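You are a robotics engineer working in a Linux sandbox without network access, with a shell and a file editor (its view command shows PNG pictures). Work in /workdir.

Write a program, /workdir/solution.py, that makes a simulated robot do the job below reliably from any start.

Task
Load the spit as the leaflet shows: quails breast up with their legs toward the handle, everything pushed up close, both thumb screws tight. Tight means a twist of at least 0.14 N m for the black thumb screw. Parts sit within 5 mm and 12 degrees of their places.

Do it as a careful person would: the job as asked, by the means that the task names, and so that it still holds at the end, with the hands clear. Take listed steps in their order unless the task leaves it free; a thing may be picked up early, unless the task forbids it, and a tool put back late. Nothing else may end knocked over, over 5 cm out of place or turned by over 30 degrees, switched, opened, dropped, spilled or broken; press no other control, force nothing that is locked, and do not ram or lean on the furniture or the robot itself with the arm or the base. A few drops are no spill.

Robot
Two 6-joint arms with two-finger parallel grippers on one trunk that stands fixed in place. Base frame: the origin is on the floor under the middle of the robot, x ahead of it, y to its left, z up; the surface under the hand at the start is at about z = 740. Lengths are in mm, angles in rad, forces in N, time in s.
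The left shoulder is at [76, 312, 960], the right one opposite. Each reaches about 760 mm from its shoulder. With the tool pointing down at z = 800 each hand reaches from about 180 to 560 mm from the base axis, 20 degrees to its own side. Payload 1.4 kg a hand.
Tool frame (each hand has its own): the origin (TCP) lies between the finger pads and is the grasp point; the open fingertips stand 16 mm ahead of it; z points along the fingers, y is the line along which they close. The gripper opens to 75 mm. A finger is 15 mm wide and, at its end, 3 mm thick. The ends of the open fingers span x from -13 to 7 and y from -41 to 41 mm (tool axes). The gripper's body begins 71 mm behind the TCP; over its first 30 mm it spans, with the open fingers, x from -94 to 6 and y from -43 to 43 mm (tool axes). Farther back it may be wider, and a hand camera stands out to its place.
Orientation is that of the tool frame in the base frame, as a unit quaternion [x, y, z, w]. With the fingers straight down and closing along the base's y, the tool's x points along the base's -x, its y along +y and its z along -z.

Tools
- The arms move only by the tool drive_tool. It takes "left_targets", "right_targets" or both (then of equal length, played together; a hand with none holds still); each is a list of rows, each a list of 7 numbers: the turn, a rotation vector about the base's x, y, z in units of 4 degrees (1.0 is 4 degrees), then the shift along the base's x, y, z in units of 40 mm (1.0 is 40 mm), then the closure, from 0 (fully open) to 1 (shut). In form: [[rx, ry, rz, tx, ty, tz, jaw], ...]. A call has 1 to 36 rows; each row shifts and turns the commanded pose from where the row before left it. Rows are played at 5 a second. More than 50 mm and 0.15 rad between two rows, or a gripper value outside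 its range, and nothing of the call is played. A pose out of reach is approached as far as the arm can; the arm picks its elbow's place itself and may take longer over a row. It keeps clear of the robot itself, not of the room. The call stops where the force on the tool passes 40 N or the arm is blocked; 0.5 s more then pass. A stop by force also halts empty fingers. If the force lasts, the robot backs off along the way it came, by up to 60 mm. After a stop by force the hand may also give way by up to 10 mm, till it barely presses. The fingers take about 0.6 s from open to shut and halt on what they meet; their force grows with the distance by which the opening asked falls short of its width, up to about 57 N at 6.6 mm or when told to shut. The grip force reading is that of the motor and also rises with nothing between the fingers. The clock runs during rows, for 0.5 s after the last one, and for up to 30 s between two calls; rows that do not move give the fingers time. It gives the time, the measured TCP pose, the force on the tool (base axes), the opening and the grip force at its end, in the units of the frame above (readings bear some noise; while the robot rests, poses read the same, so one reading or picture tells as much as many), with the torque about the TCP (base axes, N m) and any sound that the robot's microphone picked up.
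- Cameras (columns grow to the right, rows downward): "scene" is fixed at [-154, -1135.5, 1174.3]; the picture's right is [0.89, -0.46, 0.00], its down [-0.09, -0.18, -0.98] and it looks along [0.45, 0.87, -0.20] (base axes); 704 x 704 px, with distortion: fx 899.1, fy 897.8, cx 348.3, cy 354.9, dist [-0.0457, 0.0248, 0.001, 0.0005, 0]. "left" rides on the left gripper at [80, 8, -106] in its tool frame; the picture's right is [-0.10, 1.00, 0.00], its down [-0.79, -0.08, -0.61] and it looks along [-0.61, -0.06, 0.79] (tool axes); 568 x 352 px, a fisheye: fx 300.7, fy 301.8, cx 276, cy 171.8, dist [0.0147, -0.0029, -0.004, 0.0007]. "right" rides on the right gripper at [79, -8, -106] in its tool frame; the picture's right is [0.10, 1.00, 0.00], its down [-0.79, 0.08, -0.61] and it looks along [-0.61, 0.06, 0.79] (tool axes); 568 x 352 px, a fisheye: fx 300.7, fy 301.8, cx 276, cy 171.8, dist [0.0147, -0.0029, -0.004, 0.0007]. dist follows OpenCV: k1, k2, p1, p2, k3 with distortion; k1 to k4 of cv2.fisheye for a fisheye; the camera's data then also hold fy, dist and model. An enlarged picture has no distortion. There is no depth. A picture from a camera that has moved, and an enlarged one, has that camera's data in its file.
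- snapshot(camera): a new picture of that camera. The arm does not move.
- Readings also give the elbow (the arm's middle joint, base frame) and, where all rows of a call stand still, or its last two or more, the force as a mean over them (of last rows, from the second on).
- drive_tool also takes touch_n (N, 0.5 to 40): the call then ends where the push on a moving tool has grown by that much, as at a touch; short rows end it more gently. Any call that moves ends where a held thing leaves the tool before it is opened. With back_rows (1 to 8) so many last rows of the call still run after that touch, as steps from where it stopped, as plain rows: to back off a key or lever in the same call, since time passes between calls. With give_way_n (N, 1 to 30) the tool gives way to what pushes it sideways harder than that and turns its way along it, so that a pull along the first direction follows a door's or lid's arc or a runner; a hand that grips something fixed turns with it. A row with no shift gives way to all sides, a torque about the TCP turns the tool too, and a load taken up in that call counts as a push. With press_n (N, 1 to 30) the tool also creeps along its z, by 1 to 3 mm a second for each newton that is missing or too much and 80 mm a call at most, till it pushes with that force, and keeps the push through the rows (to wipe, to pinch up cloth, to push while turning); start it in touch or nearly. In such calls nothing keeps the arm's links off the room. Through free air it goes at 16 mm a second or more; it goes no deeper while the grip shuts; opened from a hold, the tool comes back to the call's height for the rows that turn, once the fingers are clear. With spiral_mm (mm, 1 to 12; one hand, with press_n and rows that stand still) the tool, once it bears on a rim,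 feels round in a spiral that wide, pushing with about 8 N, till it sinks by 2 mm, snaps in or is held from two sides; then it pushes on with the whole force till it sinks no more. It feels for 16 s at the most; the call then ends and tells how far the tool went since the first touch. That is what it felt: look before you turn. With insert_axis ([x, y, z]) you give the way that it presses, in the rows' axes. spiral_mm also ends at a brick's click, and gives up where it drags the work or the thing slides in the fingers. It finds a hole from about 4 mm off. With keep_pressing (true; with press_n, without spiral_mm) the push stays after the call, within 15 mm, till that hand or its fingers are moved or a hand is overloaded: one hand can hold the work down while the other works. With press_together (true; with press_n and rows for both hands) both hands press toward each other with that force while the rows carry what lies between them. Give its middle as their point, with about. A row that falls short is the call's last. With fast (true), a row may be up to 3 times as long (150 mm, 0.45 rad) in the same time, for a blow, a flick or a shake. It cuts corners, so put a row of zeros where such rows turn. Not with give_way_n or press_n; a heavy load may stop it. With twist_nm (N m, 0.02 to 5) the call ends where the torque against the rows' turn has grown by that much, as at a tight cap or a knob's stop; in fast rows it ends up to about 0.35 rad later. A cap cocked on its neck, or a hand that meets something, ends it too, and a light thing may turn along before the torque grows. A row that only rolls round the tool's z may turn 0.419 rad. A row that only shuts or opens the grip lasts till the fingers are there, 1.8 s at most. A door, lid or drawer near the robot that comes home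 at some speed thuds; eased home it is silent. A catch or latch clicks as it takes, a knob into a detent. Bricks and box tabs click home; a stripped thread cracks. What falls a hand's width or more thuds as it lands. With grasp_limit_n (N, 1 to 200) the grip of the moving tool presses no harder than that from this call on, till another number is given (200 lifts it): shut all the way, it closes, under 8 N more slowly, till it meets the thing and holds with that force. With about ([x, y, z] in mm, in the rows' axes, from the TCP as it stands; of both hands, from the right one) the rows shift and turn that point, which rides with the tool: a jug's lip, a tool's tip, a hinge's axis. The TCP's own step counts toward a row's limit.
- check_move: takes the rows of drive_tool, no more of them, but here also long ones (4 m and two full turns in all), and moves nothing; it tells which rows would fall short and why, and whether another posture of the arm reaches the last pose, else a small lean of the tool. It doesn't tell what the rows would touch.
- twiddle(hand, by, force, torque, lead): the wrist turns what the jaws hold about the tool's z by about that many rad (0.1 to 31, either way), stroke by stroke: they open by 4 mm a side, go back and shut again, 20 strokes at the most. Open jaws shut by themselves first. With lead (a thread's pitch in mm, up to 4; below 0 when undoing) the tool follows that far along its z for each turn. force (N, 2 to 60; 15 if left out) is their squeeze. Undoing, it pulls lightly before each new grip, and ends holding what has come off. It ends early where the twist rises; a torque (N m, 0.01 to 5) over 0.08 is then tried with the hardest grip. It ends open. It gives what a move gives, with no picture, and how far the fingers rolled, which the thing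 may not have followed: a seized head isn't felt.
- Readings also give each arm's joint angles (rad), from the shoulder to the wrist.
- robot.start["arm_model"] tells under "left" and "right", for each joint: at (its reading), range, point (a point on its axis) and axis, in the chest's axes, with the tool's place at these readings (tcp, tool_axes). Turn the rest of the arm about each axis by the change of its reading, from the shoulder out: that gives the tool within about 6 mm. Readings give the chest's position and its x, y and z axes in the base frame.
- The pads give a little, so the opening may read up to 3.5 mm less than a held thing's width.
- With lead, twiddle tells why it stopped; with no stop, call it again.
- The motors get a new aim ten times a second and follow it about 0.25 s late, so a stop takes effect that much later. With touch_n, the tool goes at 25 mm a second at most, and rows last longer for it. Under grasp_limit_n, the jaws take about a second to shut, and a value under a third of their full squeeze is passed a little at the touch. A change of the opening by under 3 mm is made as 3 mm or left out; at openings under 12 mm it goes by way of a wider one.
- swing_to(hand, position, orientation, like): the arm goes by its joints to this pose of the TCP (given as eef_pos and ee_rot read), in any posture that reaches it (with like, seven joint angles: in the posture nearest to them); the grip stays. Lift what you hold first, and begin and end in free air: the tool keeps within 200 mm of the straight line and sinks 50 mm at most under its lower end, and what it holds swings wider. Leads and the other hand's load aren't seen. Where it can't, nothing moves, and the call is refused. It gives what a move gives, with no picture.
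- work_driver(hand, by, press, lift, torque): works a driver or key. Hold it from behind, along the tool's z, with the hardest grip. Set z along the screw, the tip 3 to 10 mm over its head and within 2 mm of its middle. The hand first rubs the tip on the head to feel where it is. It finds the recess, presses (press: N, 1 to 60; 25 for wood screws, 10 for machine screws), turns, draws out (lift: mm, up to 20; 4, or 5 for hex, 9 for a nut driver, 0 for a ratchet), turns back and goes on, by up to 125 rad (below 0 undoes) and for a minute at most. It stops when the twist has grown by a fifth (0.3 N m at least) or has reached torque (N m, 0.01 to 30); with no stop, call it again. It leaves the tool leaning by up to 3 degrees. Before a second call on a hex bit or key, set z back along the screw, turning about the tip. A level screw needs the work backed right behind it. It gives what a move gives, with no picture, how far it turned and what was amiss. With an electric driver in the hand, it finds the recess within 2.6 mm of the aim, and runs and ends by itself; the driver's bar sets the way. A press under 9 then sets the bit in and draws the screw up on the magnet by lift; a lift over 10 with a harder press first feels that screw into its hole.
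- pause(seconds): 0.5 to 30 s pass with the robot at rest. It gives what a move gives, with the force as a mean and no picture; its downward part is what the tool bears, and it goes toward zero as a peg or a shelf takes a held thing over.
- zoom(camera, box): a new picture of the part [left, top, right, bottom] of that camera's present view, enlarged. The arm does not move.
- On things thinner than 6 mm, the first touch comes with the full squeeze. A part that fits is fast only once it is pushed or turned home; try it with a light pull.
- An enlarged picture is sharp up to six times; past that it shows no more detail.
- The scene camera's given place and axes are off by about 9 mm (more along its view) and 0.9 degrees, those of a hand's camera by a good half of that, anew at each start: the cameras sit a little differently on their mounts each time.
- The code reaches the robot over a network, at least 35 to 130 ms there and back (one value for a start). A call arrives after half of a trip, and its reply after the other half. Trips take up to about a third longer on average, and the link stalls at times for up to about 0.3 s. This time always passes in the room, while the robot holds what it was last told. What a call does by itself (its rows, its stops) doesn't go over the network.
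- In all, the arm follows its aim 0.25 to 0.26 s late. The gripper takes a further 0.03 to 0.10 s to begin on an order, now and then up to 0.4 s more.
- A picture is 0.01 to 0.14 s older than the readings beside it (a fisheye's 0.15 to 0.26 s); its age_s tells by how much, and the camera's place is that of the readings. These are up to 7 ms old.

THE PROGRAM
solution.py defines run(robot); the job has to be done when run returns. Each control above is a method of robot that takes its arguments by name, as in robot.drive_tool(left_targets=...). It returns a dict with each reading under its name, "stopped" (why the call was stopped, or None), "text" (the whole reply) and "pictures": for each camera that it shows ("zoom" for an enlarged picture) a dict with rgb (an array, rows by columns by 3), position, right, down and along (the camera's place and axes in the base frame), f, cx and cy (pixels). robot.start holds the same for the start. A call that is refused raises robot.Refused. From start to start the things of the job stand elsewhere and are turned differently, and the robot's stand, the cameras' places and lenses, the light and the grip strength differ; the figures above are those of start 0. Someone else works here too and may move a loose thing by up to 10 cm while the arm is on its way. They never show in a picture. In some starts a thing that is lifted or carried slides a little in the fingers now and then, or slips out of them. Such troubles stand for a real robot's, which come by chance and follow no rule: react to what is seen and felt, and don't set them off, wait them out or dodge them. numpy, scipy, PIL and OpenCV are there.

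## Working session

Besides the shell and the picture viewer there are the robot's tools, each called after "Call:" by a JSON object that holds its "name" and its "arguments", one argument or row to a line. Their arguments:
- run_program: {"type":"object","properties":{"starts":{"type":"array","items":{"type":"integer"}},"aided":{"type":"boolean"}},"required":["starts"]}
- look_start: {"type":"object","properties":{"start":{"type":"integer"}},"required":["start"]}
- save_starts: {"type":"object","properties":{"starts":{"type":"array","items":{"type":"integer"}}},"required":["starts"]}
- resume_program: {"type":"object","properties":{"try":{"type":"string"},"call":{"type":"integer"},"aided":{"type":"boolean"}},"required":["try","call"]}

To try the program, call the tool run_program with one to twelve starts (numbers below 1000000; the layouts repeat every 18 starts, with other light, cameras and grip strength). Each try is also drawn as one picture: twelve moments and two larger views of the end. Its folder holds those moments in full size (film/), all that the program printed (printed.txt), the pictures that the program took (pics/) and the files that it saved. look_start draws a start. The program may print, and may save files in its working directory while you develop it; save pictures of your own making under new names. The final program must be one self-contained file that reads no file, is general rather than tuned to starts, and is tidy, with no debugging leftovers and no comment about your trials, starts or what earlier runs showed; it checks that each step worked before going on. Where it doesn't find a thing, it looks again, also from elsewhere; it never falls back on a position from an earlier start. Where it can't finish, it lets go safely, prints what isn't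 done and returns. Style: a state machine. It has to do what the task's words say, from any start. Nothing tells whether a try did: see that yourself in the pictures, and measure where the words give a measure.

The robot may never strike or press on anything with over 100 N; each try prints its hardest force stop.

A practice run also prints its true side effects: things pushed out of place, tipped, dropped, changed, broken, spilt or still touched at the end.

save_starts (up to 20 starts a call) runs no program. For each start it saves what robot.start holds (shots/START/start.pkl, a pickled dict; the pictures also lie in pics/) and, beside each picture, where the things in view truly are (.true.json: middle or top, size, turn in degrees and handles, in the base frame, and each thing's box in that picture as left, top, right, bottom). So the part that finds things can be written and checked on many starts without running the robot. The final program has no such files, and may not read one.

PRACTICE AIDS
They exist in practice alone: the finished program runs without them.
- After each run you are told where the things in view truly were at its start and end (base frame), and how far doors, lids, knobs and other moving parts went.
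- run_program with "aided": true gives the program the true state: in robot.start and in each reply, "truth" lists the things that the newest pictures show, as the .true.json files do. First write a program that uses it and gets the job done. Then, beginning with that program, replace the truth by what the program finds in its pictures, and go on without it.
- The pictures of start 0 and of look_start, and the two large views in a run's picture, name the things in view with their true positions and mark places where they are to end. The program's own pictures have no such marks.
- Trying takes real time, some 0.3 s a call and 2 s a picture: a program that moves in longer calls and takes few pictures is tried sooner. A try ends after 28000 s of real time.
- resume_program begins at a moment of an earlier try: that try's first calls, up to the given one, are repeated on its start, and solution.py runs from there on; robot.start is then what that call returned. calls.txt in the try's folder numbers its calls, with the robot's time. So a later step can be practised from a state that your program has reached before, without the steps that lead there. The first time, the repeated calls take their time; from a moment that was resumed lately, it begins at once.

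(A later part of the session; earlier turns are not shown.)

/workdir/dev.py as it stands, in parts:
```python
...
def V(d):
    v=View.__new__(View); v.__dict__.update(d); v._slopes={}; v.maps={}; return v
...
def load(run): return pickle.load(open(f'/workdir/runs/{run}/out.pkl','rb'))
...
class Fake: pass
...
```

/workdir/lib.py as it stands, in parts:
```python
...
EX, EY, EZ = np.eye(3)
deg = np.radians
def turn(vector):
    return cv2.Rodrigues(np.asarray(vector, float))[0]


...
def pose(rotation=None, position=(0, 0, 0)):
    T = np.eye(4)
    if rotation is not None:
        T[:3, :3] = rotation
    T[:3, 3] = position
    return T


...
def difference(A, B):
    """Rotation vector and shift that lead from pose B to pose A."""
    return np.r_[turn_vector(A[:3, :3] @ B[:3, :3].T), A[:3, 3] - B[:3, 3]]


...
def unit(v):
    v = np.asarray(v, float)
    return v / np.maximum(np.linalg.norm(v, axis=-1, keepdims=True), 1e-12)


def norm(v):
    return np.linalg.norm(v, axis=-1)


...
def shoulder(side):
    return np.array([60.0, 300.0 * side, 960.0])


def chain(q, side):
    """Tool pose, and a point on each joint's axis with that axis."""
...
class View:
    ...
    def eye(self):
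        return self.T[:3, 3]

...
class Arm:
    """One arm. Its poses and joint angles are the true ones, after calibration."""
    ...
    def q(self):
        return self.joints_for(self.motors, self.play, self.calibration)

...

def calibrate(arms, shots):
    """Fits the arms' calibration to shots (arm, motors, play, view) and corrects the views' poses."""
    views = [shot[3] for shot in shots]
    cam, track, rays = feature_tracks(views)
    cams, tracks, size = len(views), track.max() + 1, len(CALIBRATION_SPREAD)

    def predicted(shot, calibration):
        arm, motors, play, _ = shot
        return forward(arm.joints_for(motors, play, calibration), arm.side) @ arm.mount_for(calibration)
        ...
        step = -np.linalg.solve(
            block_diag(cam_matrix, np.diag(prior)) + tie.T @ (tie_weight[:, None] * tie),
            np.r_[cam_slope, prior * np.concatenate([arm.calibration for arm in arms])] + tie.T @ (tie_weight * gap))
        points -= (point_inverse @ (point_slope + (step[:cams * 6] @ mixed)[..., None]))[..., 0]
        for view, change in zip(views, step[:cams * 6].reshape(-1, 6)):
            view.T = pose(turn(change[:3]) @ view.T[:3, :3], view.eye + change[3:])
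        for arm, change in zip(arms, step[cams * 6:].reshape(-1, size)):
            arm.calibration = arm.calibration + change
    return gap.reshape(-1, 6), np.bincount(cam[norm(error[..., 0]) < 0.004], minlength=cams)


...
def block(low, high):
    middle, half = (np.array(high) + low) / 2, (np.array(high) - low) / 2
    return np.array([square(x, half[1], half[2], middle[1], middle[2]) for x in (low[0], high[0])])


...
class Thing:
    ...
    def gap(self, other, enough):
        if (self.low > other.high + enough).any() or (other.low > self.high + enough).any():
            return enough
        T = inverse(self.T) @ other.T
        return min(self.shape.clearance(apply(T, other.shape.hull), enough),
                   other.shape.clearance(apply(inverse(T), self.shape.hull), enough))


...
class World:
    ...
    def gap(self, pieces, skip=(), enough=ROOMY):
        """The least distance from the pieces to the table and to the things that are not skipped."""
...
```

Call:
{"name": "run_program", "arguments": {
  "starts": [8,6,13,3],
  "aided": true
}}

```text
start 8: the program ran to its end; ended at 232 s after 186 calls; force stops 0; side effects: none; picture: runs/012_start8/film.png
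truly, at the start (base frame, mm): brass spit bearing middle [452.0, 221.0, 755.0], turned -68.0 degrees; end fork middle [330.0, 175.0, 756.0], turned -19.0 degrees; raw quail middle [350.0, -38.0, 771.0], turned -81.0 degrees; double fork middle [463.0, 439.0, 751.0], turned -178.0 degrees; raw quail middle [359.0, -164.0, 771.0], turned -90.0 degrees; double fork middle [534.0, 233.0, 751.0], turned -103.0 degrees; raw quail middle [369.0, -289.0, 771.0], turned -82.0 degrees; end fork middle [464.0, 106.0, 756.0], turned -149.0 degrees; wooden spit handle middle [518.0, -45.0, 753.0], turned 45.0 degrees; black thumb screw middle [392.0, 358.0, 753.0], turned -89.0 degrees; black thumb screw middle [425.0, 310.0, 753.0], turned 173.0 degrees; steel quail tray middle [359.0, -163.0, 747.0], turned -85.0 degrees; thumb screw holder middle [340.0, 415.0, 749.0], turned -90.0 degrees
truly, at the end (base frame, mm): brass spit bearing middle [452.0, 221.0, 755.0], turned -68.0 degrees; end fork middle [330.0, 175.0, 756.0], turned -19.0 degrees; raw quail middle [350.0, -38.0, 771.0], turned -81.0 degrees; double fork middle [463.0, 439.0, 751.0], turned -178.0 degrees; raw quail middle [359.0, -164.0, 771.0], turned -90.0 degrees; double fork middle [534.0, 233.0, 751.0], turned -103.0 degrees; raw quail middle [369.0, -289.0, 771.0], turned -82.0 degrees; end fork middle [464.0, 106.0, 756.0], turned -149.0 degrees; wooden spit handle middle [518.0, -45.0, 753.0], turned 45.0 degrees; black thumb screw middle [392.0, 358.0, 753.0], turned -89.0 degrees; black thumb screw middle [425.0, 310.0, 753.0], turned 173.0 degrees; thumb screw holder middle [340.0, 415.0, 749.0], turned -90.0 degrees; steel quail tray middle [359.0, -163.0, 747.0], turned -85.0 degrees; leaflet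 middle [730.0, 11.0, 873.0], turned -78.0 degrees

start 6: the program ran to its end; ended at 218 s after 186 calls; force stops 0; side effects: none; picture: runs/012_start6/film.png
truly, at the start (base frame, mm): brass spit bearing middle [408.0, 223.0, 755.0], turned 90.0 degrees; end fork middle [564.0, 405.0, 756.0], turned 86.0 degrees; raw quail middle [299.0, -89.0, 771.0], turned -83.0 degrees; double fork middle [468.0, -19.0, 751.0], turned -84.0 degrees; raw quail middle [305.0, -215.0, 771.0], turned -92.0 degrees; double fork middle [321.0, 102.0, 751.0], turned 150.0 degrees; raw quail middle [313.0, -340.0, 771.0], turned -84.0 degrees; end fork middle [330.0, 250.0, 756.0], turned 172.0 degrees; wooden spit handle middle [430.0, -166.0, 753.0], turned 81.0 degrees; black thumb screw middle [466.0, 73.0, 749.0], turned -4.0 degrees; black thumb screw middle [391.0, 414.0, 753.0], turned -47.0 degrees; steel quail tray middle [306.0, -214.0, 747.0], turned -87.0 degrees; thumb screw holder middle [290.0, 365.0, 749.0], turned -90.0 degrees; leaflet middle [663.0, -35.0, 873.0], turned -102.0 degrees
truly, at the end (base frame, mm): brass spit bearing middle [408.0, 223.0, 755.0], turned 90.0 degrees; end fork middle [564.0, 405.0, 756.0], turned 86.0 degrees; raw quail middle [299.0, -89.0, 771.0], turned -83.0 degrees; double fork middle [468.0, -19.0, 751.0], turned -84.0 degrees; raw quail middle [305.0, -215.0, 771.0], turned -92.0 degrees; double fork middle [321.0, 102.0, 751.0], turned 150.0 degrees; raw quail middle [313.0, -340.0, 771.0], turned -84.0 degrees; end fork middle [330.0, 250.0, 756.0], turned 172.0 degrees; wooden spit handle middle [430.0, -166.0, 753.0], turned 81.0 degrees; black thumb screw middle [466.0, 73.0, 749.0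], turned -4.0 degrees; black thumb screw middle [391.0, 414.0, 753.0], turned -47.0 degrees; thumb screw holder middle [290.0, 365.0, 749.0], turned -90.0 degrees; steel quail tray middle [306.0, -214.0, 747.0], turned -87.0 degrees; leaflet middle [663.0, -35.0, 873.0], turned -102.0 degrees

start 13: the program ran to its end; ended at 225 s after 186 calls; force stops 0; side effects: none; picture: runs/012_start13/film.png
truly, at the start (base frame, mm): brass spit bearing middle [421.0, 322.0, 755.0], turned 66.0 degrees; end fork middle [570.0, 466.0, 756.0], turned 5.0 degrees; raw quail middle [449.0, 18.0, 771.0], turned -85.0 degrees; double fork middle [471.0, 243.0, 751.0], turned -90.0 degrees; raw quail middle [450.0, -108.0, 771.0], turned -94.0 degrees; double fork middle [625.0, 145.0, 751.0], turned 59.0 degrees; raw quail middle [452.0, -234.0, 771.0], turned -86.0 degrees; end fork middle [417.0, 509.0, 756.0], turned -174.0 degrees; wooden spit handle middle [429.0, -375.0, 753.0], turned -20.0 degrees; black thumb screw middle [322.0, 503.0, 753.0], turned -58.0 degrees; black thumb screw middle [383.0, 213.0, 753.0], turned 180.0 degrees; thumb screw holder middle [390.0, 415.0, 749.0], turned -90.0 degrees; steel quail tray middle [450.0, -107.0, 747.0], turned -89.0 degrees
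truly, at the end (base frame, mm): brass spit bearing middle [421.0, 322.0, 755.0], turned 66.0 degrees; end fork middle [570.0, 466.0, 756.0], turned 5.0 degrees; raw quail middle [449.0, 18.0, 771.0], turned -85.0 degrees; double fork middle [471.0, 243.0, 751.0], turned -90.0 degrees; raw quail middle [450.0, -108.0, 771.0], turned -94.0 degrees; double fork middle [625.0, 145.0, 751.0], turned 59.0 degrees; raw quail middle [452.0, -234.0, 771.0], turned -86.0 degrees; end fork middle [417.0, 509.0, 756.0], turned -174.0 degrees; wooden spit handle middle [429.0, -375.0, 753.0], turned -20.0 degrees; black thumb screw middle [322.0, 503.0, 753.0], turned -58.0 degrees; black thumb screw middle [383.0, 213.0, 753.0], turned 180.0 degrees; thumb screw holder middle [390.0, 415.0, 749.0], turned -90.0 degrees; steel quail tray middle [450.0, -107.0, 747.0], turned -89.0 degrees

start 3: the program ran to its end; ended at 219 s after 186 calls; force stops 0; side effects: none; picture: runs/012_start3/film.png
truly, at the start (base frame, mm): brass spit bearing middle [445.0, 154.0, 755.0], turned 109.0 degrees; end fork middle [468.0, 7.0, 756.0], turned -106.0 degrees; raw quail middle [370.0, -136.0, 771.0], turned -90.0 degrees; double fork middle [380.0, 59.0, 751.0], turned 134.0 degrees; raw quail middle [361.0, -262.0, 771.0], turned -99.0 degrees; double fork middle [638.0, 38.0, 751.0], turned -69.0 degrees; raw quail middle [353.0, -387.0, 771.0], turned -91.0 degrees; end fork middle [576.0, 204.0, 756.0], turned 67.0 degrees; wooden spit handle middle [637.0, -360.0, 753.0], turned 170.0 degrees; black thumb screw middle [617.0, 354.0, 753.0], turned -176.0 degrees; black thumb screw middle [499.0, 168.0, 753.0], turned 163.0 degrees; thumb screw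 holder middle [340.0, 315.0, 749.0], turned -90.0 degrees; steel quail tray middle [361.0, -261.0, 747.0], turned -94.0 degrees
truly, at the end (base frame, mm): brass spit bearing middle [445.0, 154.0, 755.0], turned 109.0 degrees; end fork middle [468.0, 7.0, 756.0], turned -106.0 degrees; raw quail middle [370.0, -136.0, 771.0], turned -90.0 degrees; double fork middle [380.0, 59.0, 751.0], turned 134.0 degrees; raw quail middle [361.0, -262.0, 771.0], turned -99.0 degrees; double fork middle [638.0, 38.0, 751.0], turned -69.0 degrees; raw quail middle [353.0, -387.0, 771.0], turned -91.0 degrees; end fork middle [576.0, 204.0, 756.0], turned 67.0 degrees; wooden spit handle middle [637.0, -360.0, 753.0], turned 170.0 degrees; black thumb screw middle [617.0, 354.0, 753.0], turned -176.0 degrees; black thumb screw middle [499.0, 168.0, 753.0], turned 163.0 degrees; thumb screw holder middle [340.0, 315.0, 749.0], turned -90.0 degrees; steel quail tray middle [361.0, -261.0, 747.0], turned -94.0 degrees; leaflet middle [803.0, -85.0, 873.0], turned -94.0 degrees
```

```bash
cd /workdir && cat > t16.py <<'E'
from dev import *
import lib,inspect
src=inspect.getsource(lib.calibrate).replace("return gap.reshape(-1, 6),","return cam_matrix,").replace("def calibrate","def calibrate2")
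exec(src,lib.__dict__)
for run in sys.argv[1:]:
    D=load(run); rb=Fake(); rb.start=D['start']; arms={'left':Arm(rb,'left',1),'right':Arm(rb,'right',-1)}
    print('creep',np.std([(l['motors']-l['m0'])*np.where(l['way']==0,1,l['way']) for l in D['log']],0)*1e3,np.mean([(l['motors']-l['m0'])*l['way'] for l in D['log']],0)*1e3,all(l['ok'] for l in D['log']))
    shots=[(arms[l['name']],l['motors'],l['play'],V(l['view'])) for l in D['log']]
    for s in shots: s[3].blind=cv2.dilate(s[3].blind.astype(np.uint8),np.ones((25,25),np.uint8))>0
    lib.POSE_SLACK=np.r_[deg([.6]*3),3,3,3]
    t=time.time(); H,cnt=lib.calibrate2(list(arms.values()),shots); print(time.time()-t,cnt)
    pickle.dump(dict(H=H,cnt=cnt,T=[s[3].T for s in shots],cal={k:a.calibration for k,a in arms.items()},mount={k:a.nominal_mount for k,a in arms.items()},log=[{k:v for k,v in l.items() if k not in('view','first')} for l in D['log']]),open(f'runs/{run}/ba.pkl','wb'))
    sh=[]
    for l in D['log']:
        if l['first']:
            a=cv2.cvtColor(l['first'][1]['rgb'],7); b=cv2.cvtColor(l['view']['rgb'],7)
            p=cv2.goodFeaturesToTrack(a,60,.05,8,mask=(~shots[0][3].blind).astype(np.uint8)); q,ok,_=cv2.calcOpticalFlowPyrLK(a,b,p,None)
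            sh.append(np.median(norm((q-p)[:,0])))
    print('shift px',np.round(sh,2).tolist())
E
(python3 t16.py 012_start8 012_start13 > /tmp/a.txt & python3 t16.py 012_start6 012_start3 > /tmp/b.txt; wait); cat /tmp/a.txt /tmp/b.txt
```

```text
creep [0.7 1.  1.  1.7 1.2 1.5] [0.2 0.2 0.3 1.  0.7 1.3] True
102.61842012405396 [ 13  12 135 121 126 118  46  13 175 141 227 170  75  94  16  19 138 132  10   5  70  50  52  95 171 136 106  70 162 148 156 137 122 168 152  47 119 105 166 157 201 155 113  59 140 103 161  98 161  66 140 141 112 140
 139 163 156 116 190 174 146 111 166 132 171 127 153 166  99  98 105 132 112 133  81 157 171  98 119 142 100 160 139  71 222  97]
shift px [0.8399999737739563, 0.41999998688697815, 2.4800000190734863, 0.6000000238418579, 2.0199999809265137, 1.2899999618530273, 0.12999999523162842, 0.800000011920929, 1.1399999856948853, 0.5699999928474426, 0.7599999904632568, 0.07000000029802322, 0.47999998927116394, 0.30000001192092896]
creep [0.2 0.4 0.6 1.3 0.9 1.3] [0.  0.1 0.1 0.8 0.6 1.1] True
48.78252983093262 [ 34  42 140 176 114 136  63   9 140 197 105 193  61  46  31  29  83 150  45   7  76  52  62  94 123 216 108  78 142 136 127 200 102 119 114 106 110 100 116 117 175 203 114  73  65 123  64 109 101  86 100 140  97 186
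  84 162  83 158 164 164  83  94 112 185 101 147 124 176  95 138  67 202 113 138 131 129 139 154  96 112  97 157 135  97 118 160]
shift px [0.2800000011920929, 0.38999998569488525, 1.4800000190734863, 0.6399999856948853, 0.41999998688697815, 0.5799999833106995, 0.30000001192092896, 0.8399999737739563, 1.190000057220459, 0.25, 0.5600000023841858, 0.05000000074505806, 1.4700000286102295, 0.14000000059604645]
creep [0.4 0.9 1.1 1.6 0.9 1.6] [0.1 0.3 0.3 0.7 0.6 1.2] True
90.08996748924255 [ 17  29 147 149  95 112  34  46 153 176 184 183  80  86  23  20 178 153   2   3 114  79 110 101 146 165 128  94 190 183 184 158 125 145 127  78 117  97 139 197 156 135 145  52 100 122 105  95 180  74 133 149 129 183
 125 191 163 176 199 164 178 142 173 119 183 135 123 186  73 103 120 128 127  92  59  92 128 107 121 161 101 179 124 107 148 108]
shift px [1.440000057220459, 1.4800000190734863, 2.509999990463257, 2.390000104904175, 2.859999895095825, 2.109999895095825, 0.12999999523162842, 1.4700000286102295, 1.7699999809265137, 0.1899999976158142, 1.6100000143051147, 0.10000000149011612, 0.9700000286102295, 0.1899999976158142]
creep [0.5 0.4 0.5 1.3 0.9 1.7] [0.1 0.1 0.1 0.8 0.5 1.4] True
54.252156496047974 [ 10   5 182  88 137 107  18  24 216 153 178 132  74  51  29   8 205 123  18  14  86  58  70  27 249 121  99  30 209 141 203 138  96  85 143  50 133  56 165 111 170 133 125  71 124  80 127  85 205  61 105  78  82 129
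 152 116 176  77 217 118 183 103 202 114 223  85 175 124 113 103 172 116 158  73  84 109 171  81 101 102 110 107 143  32 163  92]
shift px [1.0199999809265137, 1.0800000429153442, 0.7099999785423279, 1.7000000476837158, 2.549999952316284, 2.2100000381469727, 0.4699999988079071, 1.5499999523162842, 1.8899999856948853, 0.1599999964237213, 1.3600000143051147, 0.12999999523162842, 1.059999942779541, 0.12999999523162842]
```

```bash
cd /workdir && cat > t17.py <<'E'
from dev import *
np.set_printoptions(precision=2)
def torques(q,side):
    T,P,A=chain(q,side); out=np.zeros(6)
    for k,(c,m) in enumerate([((P[1]+P[2])/2,1.4),((P[2]+P[3])/2,1.0),((P[3]+P[4])/2,.45),(P[4]+65*T[:3,2],.93)]):
        n=[2,3,4,6][k]; out[:n]+=(A[:n]*np.cross(c-P[:n],-m*9.81e-3*EZ)).sum(1)
    return out
def analyse(run,groups,verbose=False):
    B=pickle.load(open(f'runs/{run}/ba.pkl','rb')); n=len(B['T']); cols=[]; gap=[]; names=None
    for i,l in enumerate(B['log']):
        side=1 if l['name']=='left' else -1; cal=B['cal'][l['name']]; q=l['motors']+cal[:6]
        M=B['mount'][l['name']]@pose(turn(cal[6:9]),cal[9:12]); T,P,A=chain(q,side); C=T@M
        J=np.r_[A.T,np.cross(A,C[:3,3]-P).T]; gap.append(difference(B['T'][i],C))
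        rig=lambda R,p:np.block([[R,np.zeros((3,3))],[np.cross(R.T,C[:3,3]-p).T,R]])
        tq=torques(q,side); r=np.pi/180
        out=np.array([np.cos(q[0]),-side*np.sin(q[0]),0]); 
        G=dict(off=J*3*r,mount=rig(C[:3,:3],C[:3,3])*[r,r,r,8,8,8],play=J*np.array([np.sign(x) for x in l['way']])*.3*r,
               sag=J*tq*[0,.2*r,.2*r,r,r,r],h1=np.c_[J*np.sin(q),J*np.cos(q)]*.7*r,h2=np.c_[J*np.sin(2*q),J*np.cos(2*q)]*.3*r,gain=J*q*.02,
               base=rig(np.eye(3),shoulder(side))*[r/2,r/2,r/2,3,3,3],lead=J*(l['aim']-l['motors'])*.3,
               links=np.r_[np.zeros((3,5)),np.array([unit(P[2]-P[1]),unit(P[3]-P[2]),unit(P[4]-P[3]),out,A[1]]).T]*2)
        names=[(g,G[g].shape[1]) for g in groups]; X=np.concatenate([G[g] for g in groups],1); Z=0*X
        cols.append((np.c_[X,Z] if side>0 else np.c_[Z,X],J))
    X=np.concatenate([c[0] for c in cols]); gap=np.concatenate(gap); H=(B['H']+B['H'].T)/2
    C=np.linalg.inv(H+np.diag(np.tile(np.r_[[1/.1**2]*3,[1/60**2]*3],n)))
    best=None
    for sj in (.0005,.0007,.001,.0014,.002):
      for sc in (.5,1,2):
        N=block_diag(*[c[1]@c[1].T*sj**2 for c in cols]); K=C*sc+N+X@X.T
        L=np.linalg.cholesky(K); a=np.linalg.solve(L,gap); ll=-.5*a@a-np.log(np.diag(L)).sum()
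        if best is None or ll>best[0]: best=(ll,sj,sc,X.T@np.linalg.solve(K,gap))
    if verbose:
        for th in best[3].reshape(2,-1):
            k=0;s=''
            for g,m in names:
                if g in verbose: s+=' %s%s'%(g,th[k:k+m])
                k+=m
            print('    ',s)
    return best[:3]
if __name__=='__main__':
  for run in ('012_start8','012_start6','012_start13','012_start3'):
    base=['off','mount','play','sag']; b=analyse(run,base,('play','sag'))
    print(run,b[1:],{g:round(analyse(run,[x for x in base if x!=g])[0]-b[0]) for g in ('play','sag')},{g:round(analyse(run,base+[g])[0]-b[0]) for g in ('h1','h2','gain','base','lead','links')})
E
python3 t17.py
```

```text
      play[-0.64 -0.33  0.02  0.03 -0.28 -0.24] sag[0.   0.21 0.14 0.5  0.67 0.  ]
      play[-0.59 -0.31 -0.02 -0.11 -0.37 -0.22] sag[ 0.    0.32 -0.45  0.67  0.59 -0.  ]
012_start8 (0.0014, 1) {'play': -157, 'sag': -86} {'h1': -7, 'h2': 0, 'gain': -21, 'base': 76, 'lead': -8, 'links': 7}
      play[-0.58 -0.18  0.04 -0.08 -0.29 -0.32] sag[ 0.    0.27 -0.43  0.52  0.3  -0.  ]
      play[-0.58 -0.22 -0.07 -0.1  -0.28 -0.22] sag[0.   0.24 0.37 0.42 1.03 0.  ]
012_start6 (0.001, 2) {'play': -136, 'sag': -97} {'h1': -1, 'h2': 5, 'gain': -4, 'base': 67, 'lead': -14, 'links': 4}
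      play[-0.5  -0.01  0.04 -0.2  -0.21 -0.27] sag[ 0.    0.21 -0.13  0.33  0.86  0.  ]
      play[-0.64 -0.22  0.04 -0.2  -0.3  -0.23] sag[ 0.    0.3   0.27  0.48  0.37 -0.  ]
012_start13 (0.0014, 2) {'play': -100, 'sag': -57} {'h1': -15, 'h2': -15, 'gain': -13, 'base': 29, 'lead': -11, 'links': 13}
      play[-0.64 -0.26  0.02 -0.13 -0.29 -0.26] sag[ 0.    0.32 -0.9   0.63  0.41  0.  ]
      play[-0.59 -0.46 -0.02  0.13 -0.32 -0.23] sag[0.   0.26 0.62 0.6  0.65 0.  ]
012_start3 (0.0014, 2) {'play': -140, 'sag': -70} {'h1': -8, 'h2': -2, 'gain': -14, 'base': 11, 'lead': -6, 'links': 3}
```

```bash
cd /workdir; ls; wc -l src/*.py; cat build.sh; cat src/a_base.py src/b_robot.py
```

```text
__pycache__
boxcam.py
build.sh
dev.py
e.py
exp1.py
exp2.py
exp3.py
exp4.py
exp_common.py
geo.py
kin.py
lib.py
mont.py
pics
runs
sfm.py
shots
show_truth.py
solution.py
src
start0
t1.py
t10.py
t11.py
t12.py
t13.py
t14.py
t15.py
t16.py
t17.py
t2.py
t3.py
t4.py
t5.py
t6.py
t7.py
t8.py
t9.py
v
  156 src/a_base.py
  311 src/b_robot.py
  146 src/c_calib.py
  128 src/d_shapes.py
  134 src/e_fit.py
  129 src/f_world.py
 1004 total
#!/bin/bash
# lib.py = the library so far; solution.py = library + optional experiment file
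cd /workdir; cat src/[a-z]_*.py > lib.py; cat lib.py $1 > solution.py; python3 -m py_compile solution.py
"""Loads a quail spit with a two-armed robot, as the leaflet shows."""
import functools
import itertools

import cv2
import numpy as np
from scipy.linalg import block_diag
from scipy.spatial.transform import Rotation

# ---------------------------------------------------------------------------
# Geometry helpers (mm, rad; poses are 4 x 4 matrices)
# ---------------------------------------------------------------------------
EX, EY, EZ = np.eye(3)
deg = np.radians


def turn(vector):
    return cv2.Rodrigues(np.asarray(vector, float))[0]


def turn_vector(matrix):
    return Rotation.from_matrix(matrix).as_rotvec()


def pose(rotation=None, position=(0, 0, 0)):
    T = np.eye(4)
    if rotation is not None:
        T[:3, :3] = rotation
    T[:3, 3] = position
    return T


def inverse(T):
    return pose(T[:3, :3].T, -T[:3, :3].T @ T[:3, 3])


def apply(T, points):
    return np.asarray(points, float) @ T[:3, :3].T + T[:3, 3]


def shifted(T, shift):
    return pose(T[:3, :3], T[:3, 3] + shift)


def turned(T, vector, about):
    """T turned by a rotation vector about a point, both in the base frame."""
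    R = turn(vector)
    return pose(R @ T[:3, :3], about + R @ (T[:3, 3] - about))


def difference(A, B):
    """Rotation vector and shift that lead from pose B to pose A."""
    return np.r_[turn_vector(A[:3, :3] @ B[:3, :3].T), A[:3, 3] - B[:3, 3]]


def between(A, B, share):
    d = difference(B, A) * share
    return pose(turn(d[:3]) @ A[:3, :3], A[:3, 3] + d[3:])


def unit(v):
    v = np.asarray(v, float)
    return v / np.maximum(np.linalg.norm(v, axis=-1, keepdims=True), 1e-12)


def norm(v):
    return np.linalg.norm(v, axis=-1)


def skew(v):
    return np.cross(np.eye(3), v[..., None, :])


def axes_from(y, z):
    """Rotation with the given z axis and its y axis as near as can be to y."""
    z = unit(z)
    x = unit(np.cross(y, z))
    return np.c_[x, np.cross(z, x), z]


class Trouble(Exception):
    """A step did not work out."""


# ---------------------------------------------------------------------------
# Arm kinematics (side: +1 left, -1 right)
# ---------------------------------------------------------------------------
JOINT_LOW = np.array([-2.583, -1.536, 0.035, -1.536, 0.035, -2.059])
JOINT_HIGH = np.array([3.019, 2.059, 3.054, 1.536, 3.107, 2.059])
UPPER_ARM, FOREARM, ELBOW_BEND, WRIST_LINK = 264.0, 252.24, 0.2402, 74.1
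WRIST_TO_TCP = np.array([44.0, 0.0, 166.3])


def shoulder(side):
    return np.array([60.0, 300.0 * side, 960.0])


def chain(q, side):
    """Tool pose, and a point on each joint's axis with that axis."""
    out = np.array([np.cos(q[0]), -side * np.sin(q[0]), 0.0])
    across = np.array([-out[1], out[0], 0.0])

    def link(angle):
        return out * np.sin(angle) + EZ * np.cos(angle)

    pitch = q[1] + q[2] + q[3]
    p0 = shoulder(side)
    p1 = p0 + 20 * out
    p2 = p1 + UPPER_ARM * link(q[1])
    p3 = p2 + FOREARM * link(q[1] + q[2] - ELBOW_BEND)
    p4 = p3 + WRIST_LINK * link(pitch)
    swing = link(pitch - np.pi / 2)
    R = np.array([-swing, across, link(pitch)]).T
    R = turn(swing * side * (q[4] - np.pi / 2)) @ R @ turn(-side * q[5] * EZ)
    axes = np.array([-side * EZ, across, across, across, side * swing, -side * R[:, 2]])
    return pose(R, p4 + R @ WRIST_TO_TCP), np.array([p0, p1, p2, p3, p4, p4]), axes


def forward(q, side):
    return chain(q, side)[0]


def jacobian(q, side):
    """Rows: turn (rad) and shift (mm) of the tool for each joint."""
    T, points, axes = chain(q, side)
    return np.r_[axes.T, np.cross(axes, T[:3, 3] - points).T]


def solve_joints(T, side):
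    """Joint angles for a tool pose, or None beyond the arm's length."""
    R = T[:3, :3]
    wrist = T[:3, 3] - R @ WRIST_TO_TCP - shoulder(side)
    heading = np.arctan2(wrist[1], wrist[0])
    out = np.array([np.cos(heading), np.sin(heading), 0.0])
    z = R[:, 2]
    pitch = np.arctan2(z @ out, z[2]) % (2 * np.pi)
    swing = EZ * np.sin(pitch) - out * np.cos(pitch)
    u = wrist @ out - 20 - WRIST_LINK * np.sin(pitch)
    v = wrist[2] - WRIST_LINK * np.cos(pitch)
    c = (u * u + v * v - UPPER_ARM ** 2 - FOREARM ** 2) / (2 * UPPER_ARM * FOREARM)
    if abs(c) > 1:
        return None
    elbow = np.arccos(c)
    lean = np.arctan2(u, v) - np.arctan2(FOREARM * np.sin(elbow), UPPER_ARM + FOREARM * c)
    sideways = np.clip(z[1] * out[0] - z[0] * out[1], -1, 1)
    return np.array([-side * heading, lean, elbow + ELBOW_BEND, pitch - lean - elbow - ELBOW_BEND,
                     np.pi / 2 + side * np.arcsin(sideways),
                     -side * np.arctan2(swing @ R[:, 1], -swing @ R[:, 0])])


def wrist_load(q, side):
    """Gravity's torque (N m) on the wrist joints; the joints give a little under it."""
    T, points, axes = chain(q, side)
    moments = np.cross(points[4] + 65 * T[:3, 2] - points, -9.3e-3 * EZ)
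    return (axes * moments).sum(1) * [0, 0, 0, 1, 1, 0]


# ---------------------------------------------------------------------------
# Cameras
# ---------------------------------------------------------------------------
class View:
    """A picture with the calibrated pose of its camera."""

    def __init__(self, picture, T):
        self.rgb = picture["rgb"]
        self.T = T
        self.focal = np.array([picture["f"], picture.get("fy", picture["f"])], float)
        self.centre = np.array([picture["cx"], picture["cy"]], float)
        self.dist = picture["dist"] if picture.get("model") == "fisheye" else None
        self.size = np.array(self.rgb.shape[1::-1])
        self.blind = np.zeros(self.rgb.shape[:2], bool)
        self._slopes, self.maps = {}, {}

    @property
    def eye(self):
        return self.T[:3, 3]

    def scale(self, point):
        """Pixels to a millimetre at a point."""
        return self.focal[0] / norm(point - self.eye)

    def slopes(self, blur):
        """Change of log brightness over one blur width: along columns and rows, for each colour."""
        level = int(round(2 * np.log2(blur)))
        if level not in self._slopes:
            blur = 2 ** (level / 2)
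            smooth = cv2.GaussianBlur(np.log(self.rgb.astype(np.float32) + 25), (0, 0), blur)
            self._slopes[level] = np.concatenate(np.gradient(smooth, axis=(1, 0)), 2) * np.float32(blur)
        return self._slopes[level]

    def _fisheye(self, angle):
        return 1 + sum(k * angle ** (2 * i + 2) for i, k in enumerate(self.dist))

    def project(self, points):
        local = (np.asarray(points, float) - self.eye) @ self.T[:3, :3]
        if self.dist is None:
            scale = 1 / np.maximum(local[..., 2], 1e-3)
        else:
            radius = np.maximum(norm(local[..., :2]), 1e-9)
            angle = np.minimum(np.arctan2(radius, local[..., 2]), 1.5)
            scale = angle * self._fisheye(angle) / radius
        return local[..., :2] * scale[..., None] * self.focal + self.centre

    def local_rays(self, pixels):
        xy = (np.asarray(pixels, float) - self.centre) / self.focal
        if self.dist is None:
            return unit(np.concatenate([xy, np.ones_like(xy[..., :1])], -1))
        radius = angle = np.maximum(norm(xy), 1e-9)
        for _ in range(5):
            angle = radius / self._fisheye(angle)
        return np.concatenate([xy * (np.sin(angle) / radius)[..., None], np.cos(angle)[..., None]], -1)

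    def rays(self, pixels):
        return self.local_rays(pixels) @ self.T[:3, :3].T

    def on_level(self, pixels, z):
        rays = self.rays(pixels)
        return self.eye + rays * ((z - self.eye[2]) / np.minimum(rays[..., 2], -1e-3))[..., None]

    def cover(self, things, border=1.2):
        """Marks the part of the picture that things take up as blind."""
        mask = self.blind.astype(np.uint8)
        for thing in things:
            for corners in thing.shape.pieces:
                corners = apply(thing.T, corners)
                if ((corners - self.eye) @ self.T[:3, 2]).min() > 10:
                    hull = cv2.convexHull(np.clip(self.project(corners), -9000, 9000).astype(np.int32))
                    cv2.fillConvexPoly(mask, hull, 1)
                    cv2.polylines(mask, [hull], True, 1, 1 + int(2 * border * self.scale(thing.place)))
        self.blind = mask > 0

    def shows(self, pixels, border=2):
        """Which pixels lie in the picture and are not hidden by the hand."""
        inside = ((pixels >= border) & (pixels < self.size - 1 - border)).all(-1)
        index = np.where(inside[..., None], np.rint(pixels), 0).astype(int)
        return inside & ~self.blind[index[..., 1], index[..., 0]]


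def camera_pose(picture):
    axes = np.array([picture["right"], picture["down"], picture["along"]], float).T
    return pose(Rotation.from_matrix(axes).as_matrix(), picture["position"])


# ---------------------------------------------------------------------------
# Arms: soft joints with friction and backlash, driven through Cartesian rows
# ---------------------------------------------------------------------------
FRICTION_LAG = np.array([0.010, 0.023, 0.020, 0.021, 0.018, 0.013])
BACKLASH = deg([0.27, 0.06, 0.0, 0.06, 0.13, 0.15])
STIFFNESS = np.array([70.0, 70.0, 70.0, 10.0, 10.0, 10.0])
WRIST_GIVE = deg(0.6)
FULL_OPENING = 75.0


class Arm:
    """One arm. Its poses and joint angles are the true ones, after calibration."""

    def __init__(self, robot, name, side):
        self.robot, self.name, self.side = robot, name, side
        self.motors = np.delete(robot.start["arm_model"][name]["at"], 2)
        self.command = forward(self.motors, side)
        self.aim = self.motors.copy()
        self.nominal_mount = inverse(self.command) @ camera_pose(robot.start["pictures"][name])
        self.calibration = np.zeros(13)
        self.play = np.zeros(6)
        self.lag = np.array([FRICTION_LAG, -FRICTION_LAG])
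        self.way, self.taut = np.zeros(6), np.zeros(6)
        self.opening = self.width = FULL_OPENING
        self.stopped, self.in_step = None, True
        self.held = None

    # -- calibration: six joint offsets, the camera's mount, the amount of backlash
    def joints_for(self, motors, play, calibration):
        q = motors + calibration[:6] + play * (1 + calibration[12])
        return q + WRIST_GIVE * wrist_load(q, self.side)

    def mount_for(self, calibration):
        return self.nominal_mount @ pose(turn(calibration[6:9]), calibration[9:12])

    def motors_for(self, q):
        return q - self.calibration[:6] - WRIST_GIVE * wrist_load(q, self.side)

    @property
    def q(self):
        return self.joints_for(self.motors, self.play, self.calibration)

    @property
    def tool(self):
        return forward(self.q, self.side)

    @property
    def mount(self):
        return self.mount_for(self.calibration)

    def reach(self, T, margin=0.07):
        """Joint angles for a tool pose, or None if a joint would be near its end."""
        q = solve_joints(T, self.side)
        if q is None or q[2] < ELBOW_BEND + 0.3:
            return None
        motors = q - self.calibration[:6]
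        return q if min((motors - JOINT_LOW).min(), (JOINT_HIGH - motors).min()) > margin else None

    # -- readings
    def read(self, reply):
        motors = np.delete(reply[self.name + "_joint angles"], 2)
        self.play = np.clip(self.play - (motors - self.motors), -BACKLASH, BACKLASH)
        self.motors = motors
        self.width = reply[self.name + "_width"]
        self.stopped = reply["stopped"]

    def lose_aim(self, reason):
        """After a stop the robot aims at where the arm stands; that is known only roughly until the next swing."""
        self.stopped, self.in_step = reason, False
        self.aim, self.taut = self.motors.copy(), np.zeros(6)
        self.command = forward(self.aim, self.side)

    def regain_aim(self):
        """Gives the robot an absolute aim, so that its rows count from a known pose again."""
        self.aim, self.taut = np.clip(self.motors, JOINT_LOW + 0.03, JOINT_HIGH - 0.03), np.zeros(6)
        self.command = forward(self.aim, self.side)
        try:
            self.read(self.robot.swing_to(hand=self.name, position=self.command[:3, 3].tolist(),
                                          orientation=Rotation.from_matrix(self.command[:3, :3]).as_quat().tolist(),
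                                          like=np.insert(self.aim, 2, 0).tolist()))
            self.in_step = True
        except self.robot.Refused:
            pass

    def snapshot(self):
        return self._view(self.robot.snapshot(camera=self.name)["pictures"][self.name])

    def zoom(self, point, size):
        """Enlarged picture of about so many mm round a point."""
        wide = self._view(self.robot.start["pictures"][self.name])
        half = np.clip(wide.focal[0] * size / 2 / norm(point - wide.eye), 40, wide.size[1] / 2 - 1)
        middle = np.clip(wide.project(point), half, wide.size - half - 0.01)
        box = [float(v) for v in np.r_[middle - half, middle + half]]
        return self._view(self.robot.zoom(camera=self.name, box=box)["pictures"]["zoom"])

    def _view(self, picture):
        view = View(picture, self.tool @ self.mount)
        view.cover(hand_at(self.tool, self.width))
        return view

    # -- rows
    def aims_along(self, path, loads=None):
        """Motor aims that make the joints follow a path in spite of their friction and backlash."""
        aims = []
        previous = start = self.q
        slack = 1 + self.calibration[12]
        lead = self.aim - self.motors - self.play * slack
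        for i, q in enumerate(path):
            moves = np.abs(q - previous) > 0.0011
            self.way = np.where(moves, np.sign(q - previous), self.way)
            self.taut = np.where((self.way == self.taut) & (np.abs(q - start) < 0.15), self.taut, 0)
            lag = np.where(self.way > 0, self.lag[0], self.lag[1]) - 0.003 * self.way * (self.taut == 0)
            lead = np.where(moves, lag + self.way * BACKLASH * slack, lead)
            previous = np.where(moves, q, previous)
            aim = self.motors_for(previous) + lead
            if loads is not None:
                aim = aim + jacobian(q, self.side)[3:].T @ loads[i] / 1000 / STIFFNESS
            aims.append(aim)
        return aims

    def rows_to(self, aims, openings):
        """Rows of drive_tool that lead through the motor aims."""
        rows = []
        for aim, opening in zip(aims, openings):
            aim = np.clip(aim, JOINT_LOW + 0.01, JOINT_HIGH - 0.01)
            aim[2] = max(aim[2], ELBOW_BEND + 0.12)
            size = difference(forward(aim, self.side), self.command)
            count = int(max(norm(size[:3]) / 0.135, norm(size[3:]) / 45)) + 1
            for share in np.arange(1, count + 1) / count:
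                T = forward(self.aim + (aim - self.aim) * share, self.side)
                step = difference(T, self.command)
                closure = float(np.clip(1 - opening / FULL_OPENING, 0, 1))
                rows.append([*map(float, step[:3] / deg(4)), *map(float, step[3:] / 40), closure])
                self.command = T
            self.aim, self.opening = aim, opening
        return rows

    def learn_lag(self, before):
        """Notes how far each joint stays behind its aim after a move in free air."""
        lead, step = self.aim - self.motors, self.motors - before
        usual = np.array([FRICTION_LAG, -FRICTION_LAG])
        for j in np.flatnonzero(self.way):
            side = 0 if self.way[j] > 0 else 1
            if step[j] * self.way[j] > 0.001:
                self.lag[side, j], self.taut[j] = lead[j], self.way[j]
            elif (lead[j] - self.lag[side, j]) * self.way[j] > -0.002:
                self.lag[side, j], self.taut[j] = lead[j] + 0.0005 * self.way[j], self.way[j]
        self.lag = np.clip(self.lag, usual - 0.02, usual + 0.02)

    # -- paths
    def joint_path(self, goal, speed=1.0, start=None):
        start = self.q if start is None else start
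        marks = [forward(start + (goal - start) * s, self.side) for s in np.linspace(0, 1, 5)]
        steps = np.array([difference(b, a) for a, b in zip(marks, marks[1:])])
        rows = max(norm(steps[:, :3]).sum() / 0.10, norm(steps[:, 3:]).sum() / 32, np.abs(goal - start).max() / 0.12)
        return [start + (goal - start) * s for s in eased(rows / speed)]

    def straight_path(self, goal, step=12.0, start=None):
        start = self.tool if start is None else start
        d = difference(goal, start)
        rows = max(norm(d[3:]) / step, norm(d[:3]) * 200 / step)
        path = [self.reach(between(start, goal, s), 0.02) for s in eased(rows)]
        if any(q is None for q in path):
            raise Trouble("a straight move leaves the reach of the %s arm" % self.name)
        return path

    # -- moves
    def follow(self, path, loads=None, opening=None, free=True, **options):
        opening = self.opening if opening is None else opening
        before = self.motors
        aims = self.aims_along(path, loads)
        drive({self: self.rows_to(aims + aims[-1:], itertools.repeat(opening))}, **options)
        if free and not self.stopped:
            self.learn_lag(before)

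    def settle(self, goal, tolerance=1.0, tries=6, loose=None):
        """Works the tool onto a pose in free air, moving as few joints as will do, since each one sticks and slips.

        Along the direction loose the place matters little. Returns the miss that is left."""
        weights = np.diag([90.0, 90.0, 90.0, 1.0, 1.0, 1.0])
        if loose is not None:
            weights[3:, 3:] -= 0.75 * np.outer(loose, loose)
        for attempt in range(tries + 1):
            miss = weights @ difference(goal, self.tool)
            if norm(miss) < tolerance or attempt == tries:
                return norm(miss)
            effects = weights @ jacobian(self.q, self.side)
            options = []
            for chosen in itertools.product((0, 1), repeat=6):
                step = np.linalg.lstsq(effects * chosen, miss, rcond=1e-6)[0]
                scatter = np.where(np.sign(step) == self.taut, 0.0018, 0.003) + np.maximum(0.004 - np.abs(step), 0)
                options.append((norm(miss - effects @ step) ** 2 + ((effects * chosen * scatter) ** 2).sum(), step))
            self.follow([self.q + min(options[1:], key=lambda option: option[0])[1]])

    def glide(self, goal, step=12.0, **options):
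        self.follow(self.straight_path(goal, step), **options)

    def set_fingers(self, opening, **options):
        drive({self: self.rows_to([self.aim], [opening])}, **options)


def eased(rows):
    """Shares of a way, one for each row, that start and end gently."""
    count = int(np.ceil(rows)) + (2 if rows > 2 else 0)
    speed = np.minimum(1, np.minimum(np.arange(1, count + 1), np.arange(count, 0, -1) - 0.4) / 2.2)
    return np.cumsum(speed) / speed.sum() if count > 1 else np.ones(1)


def drive(rows_of, **options):
    """Plays rows for one arm or both."""
    count = max(map(len, rows_of.values()))
    padded = {arm: rows + [[0.0] * 6 + rows[-1][6:]] * (count - len(rows)) for arm, rows in rows_of.items()}
    robot = next(iter(rows_of)).robot
    for first in range(0, count, 36):
        reply = robot.drive_tool(**{arm.name + "_targets": rows[first:first + 36] for arm, rows in padded.items()},
                                 **options)
        for arm in rows_of:
            arm.read(reply)
        if reply["stopped"] or any("out of reach" in key for key in reply):
            for arm in rows_of:
                arm.lose_aim(reply["stopped"] or "out of reach")
            break
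    return reply
```

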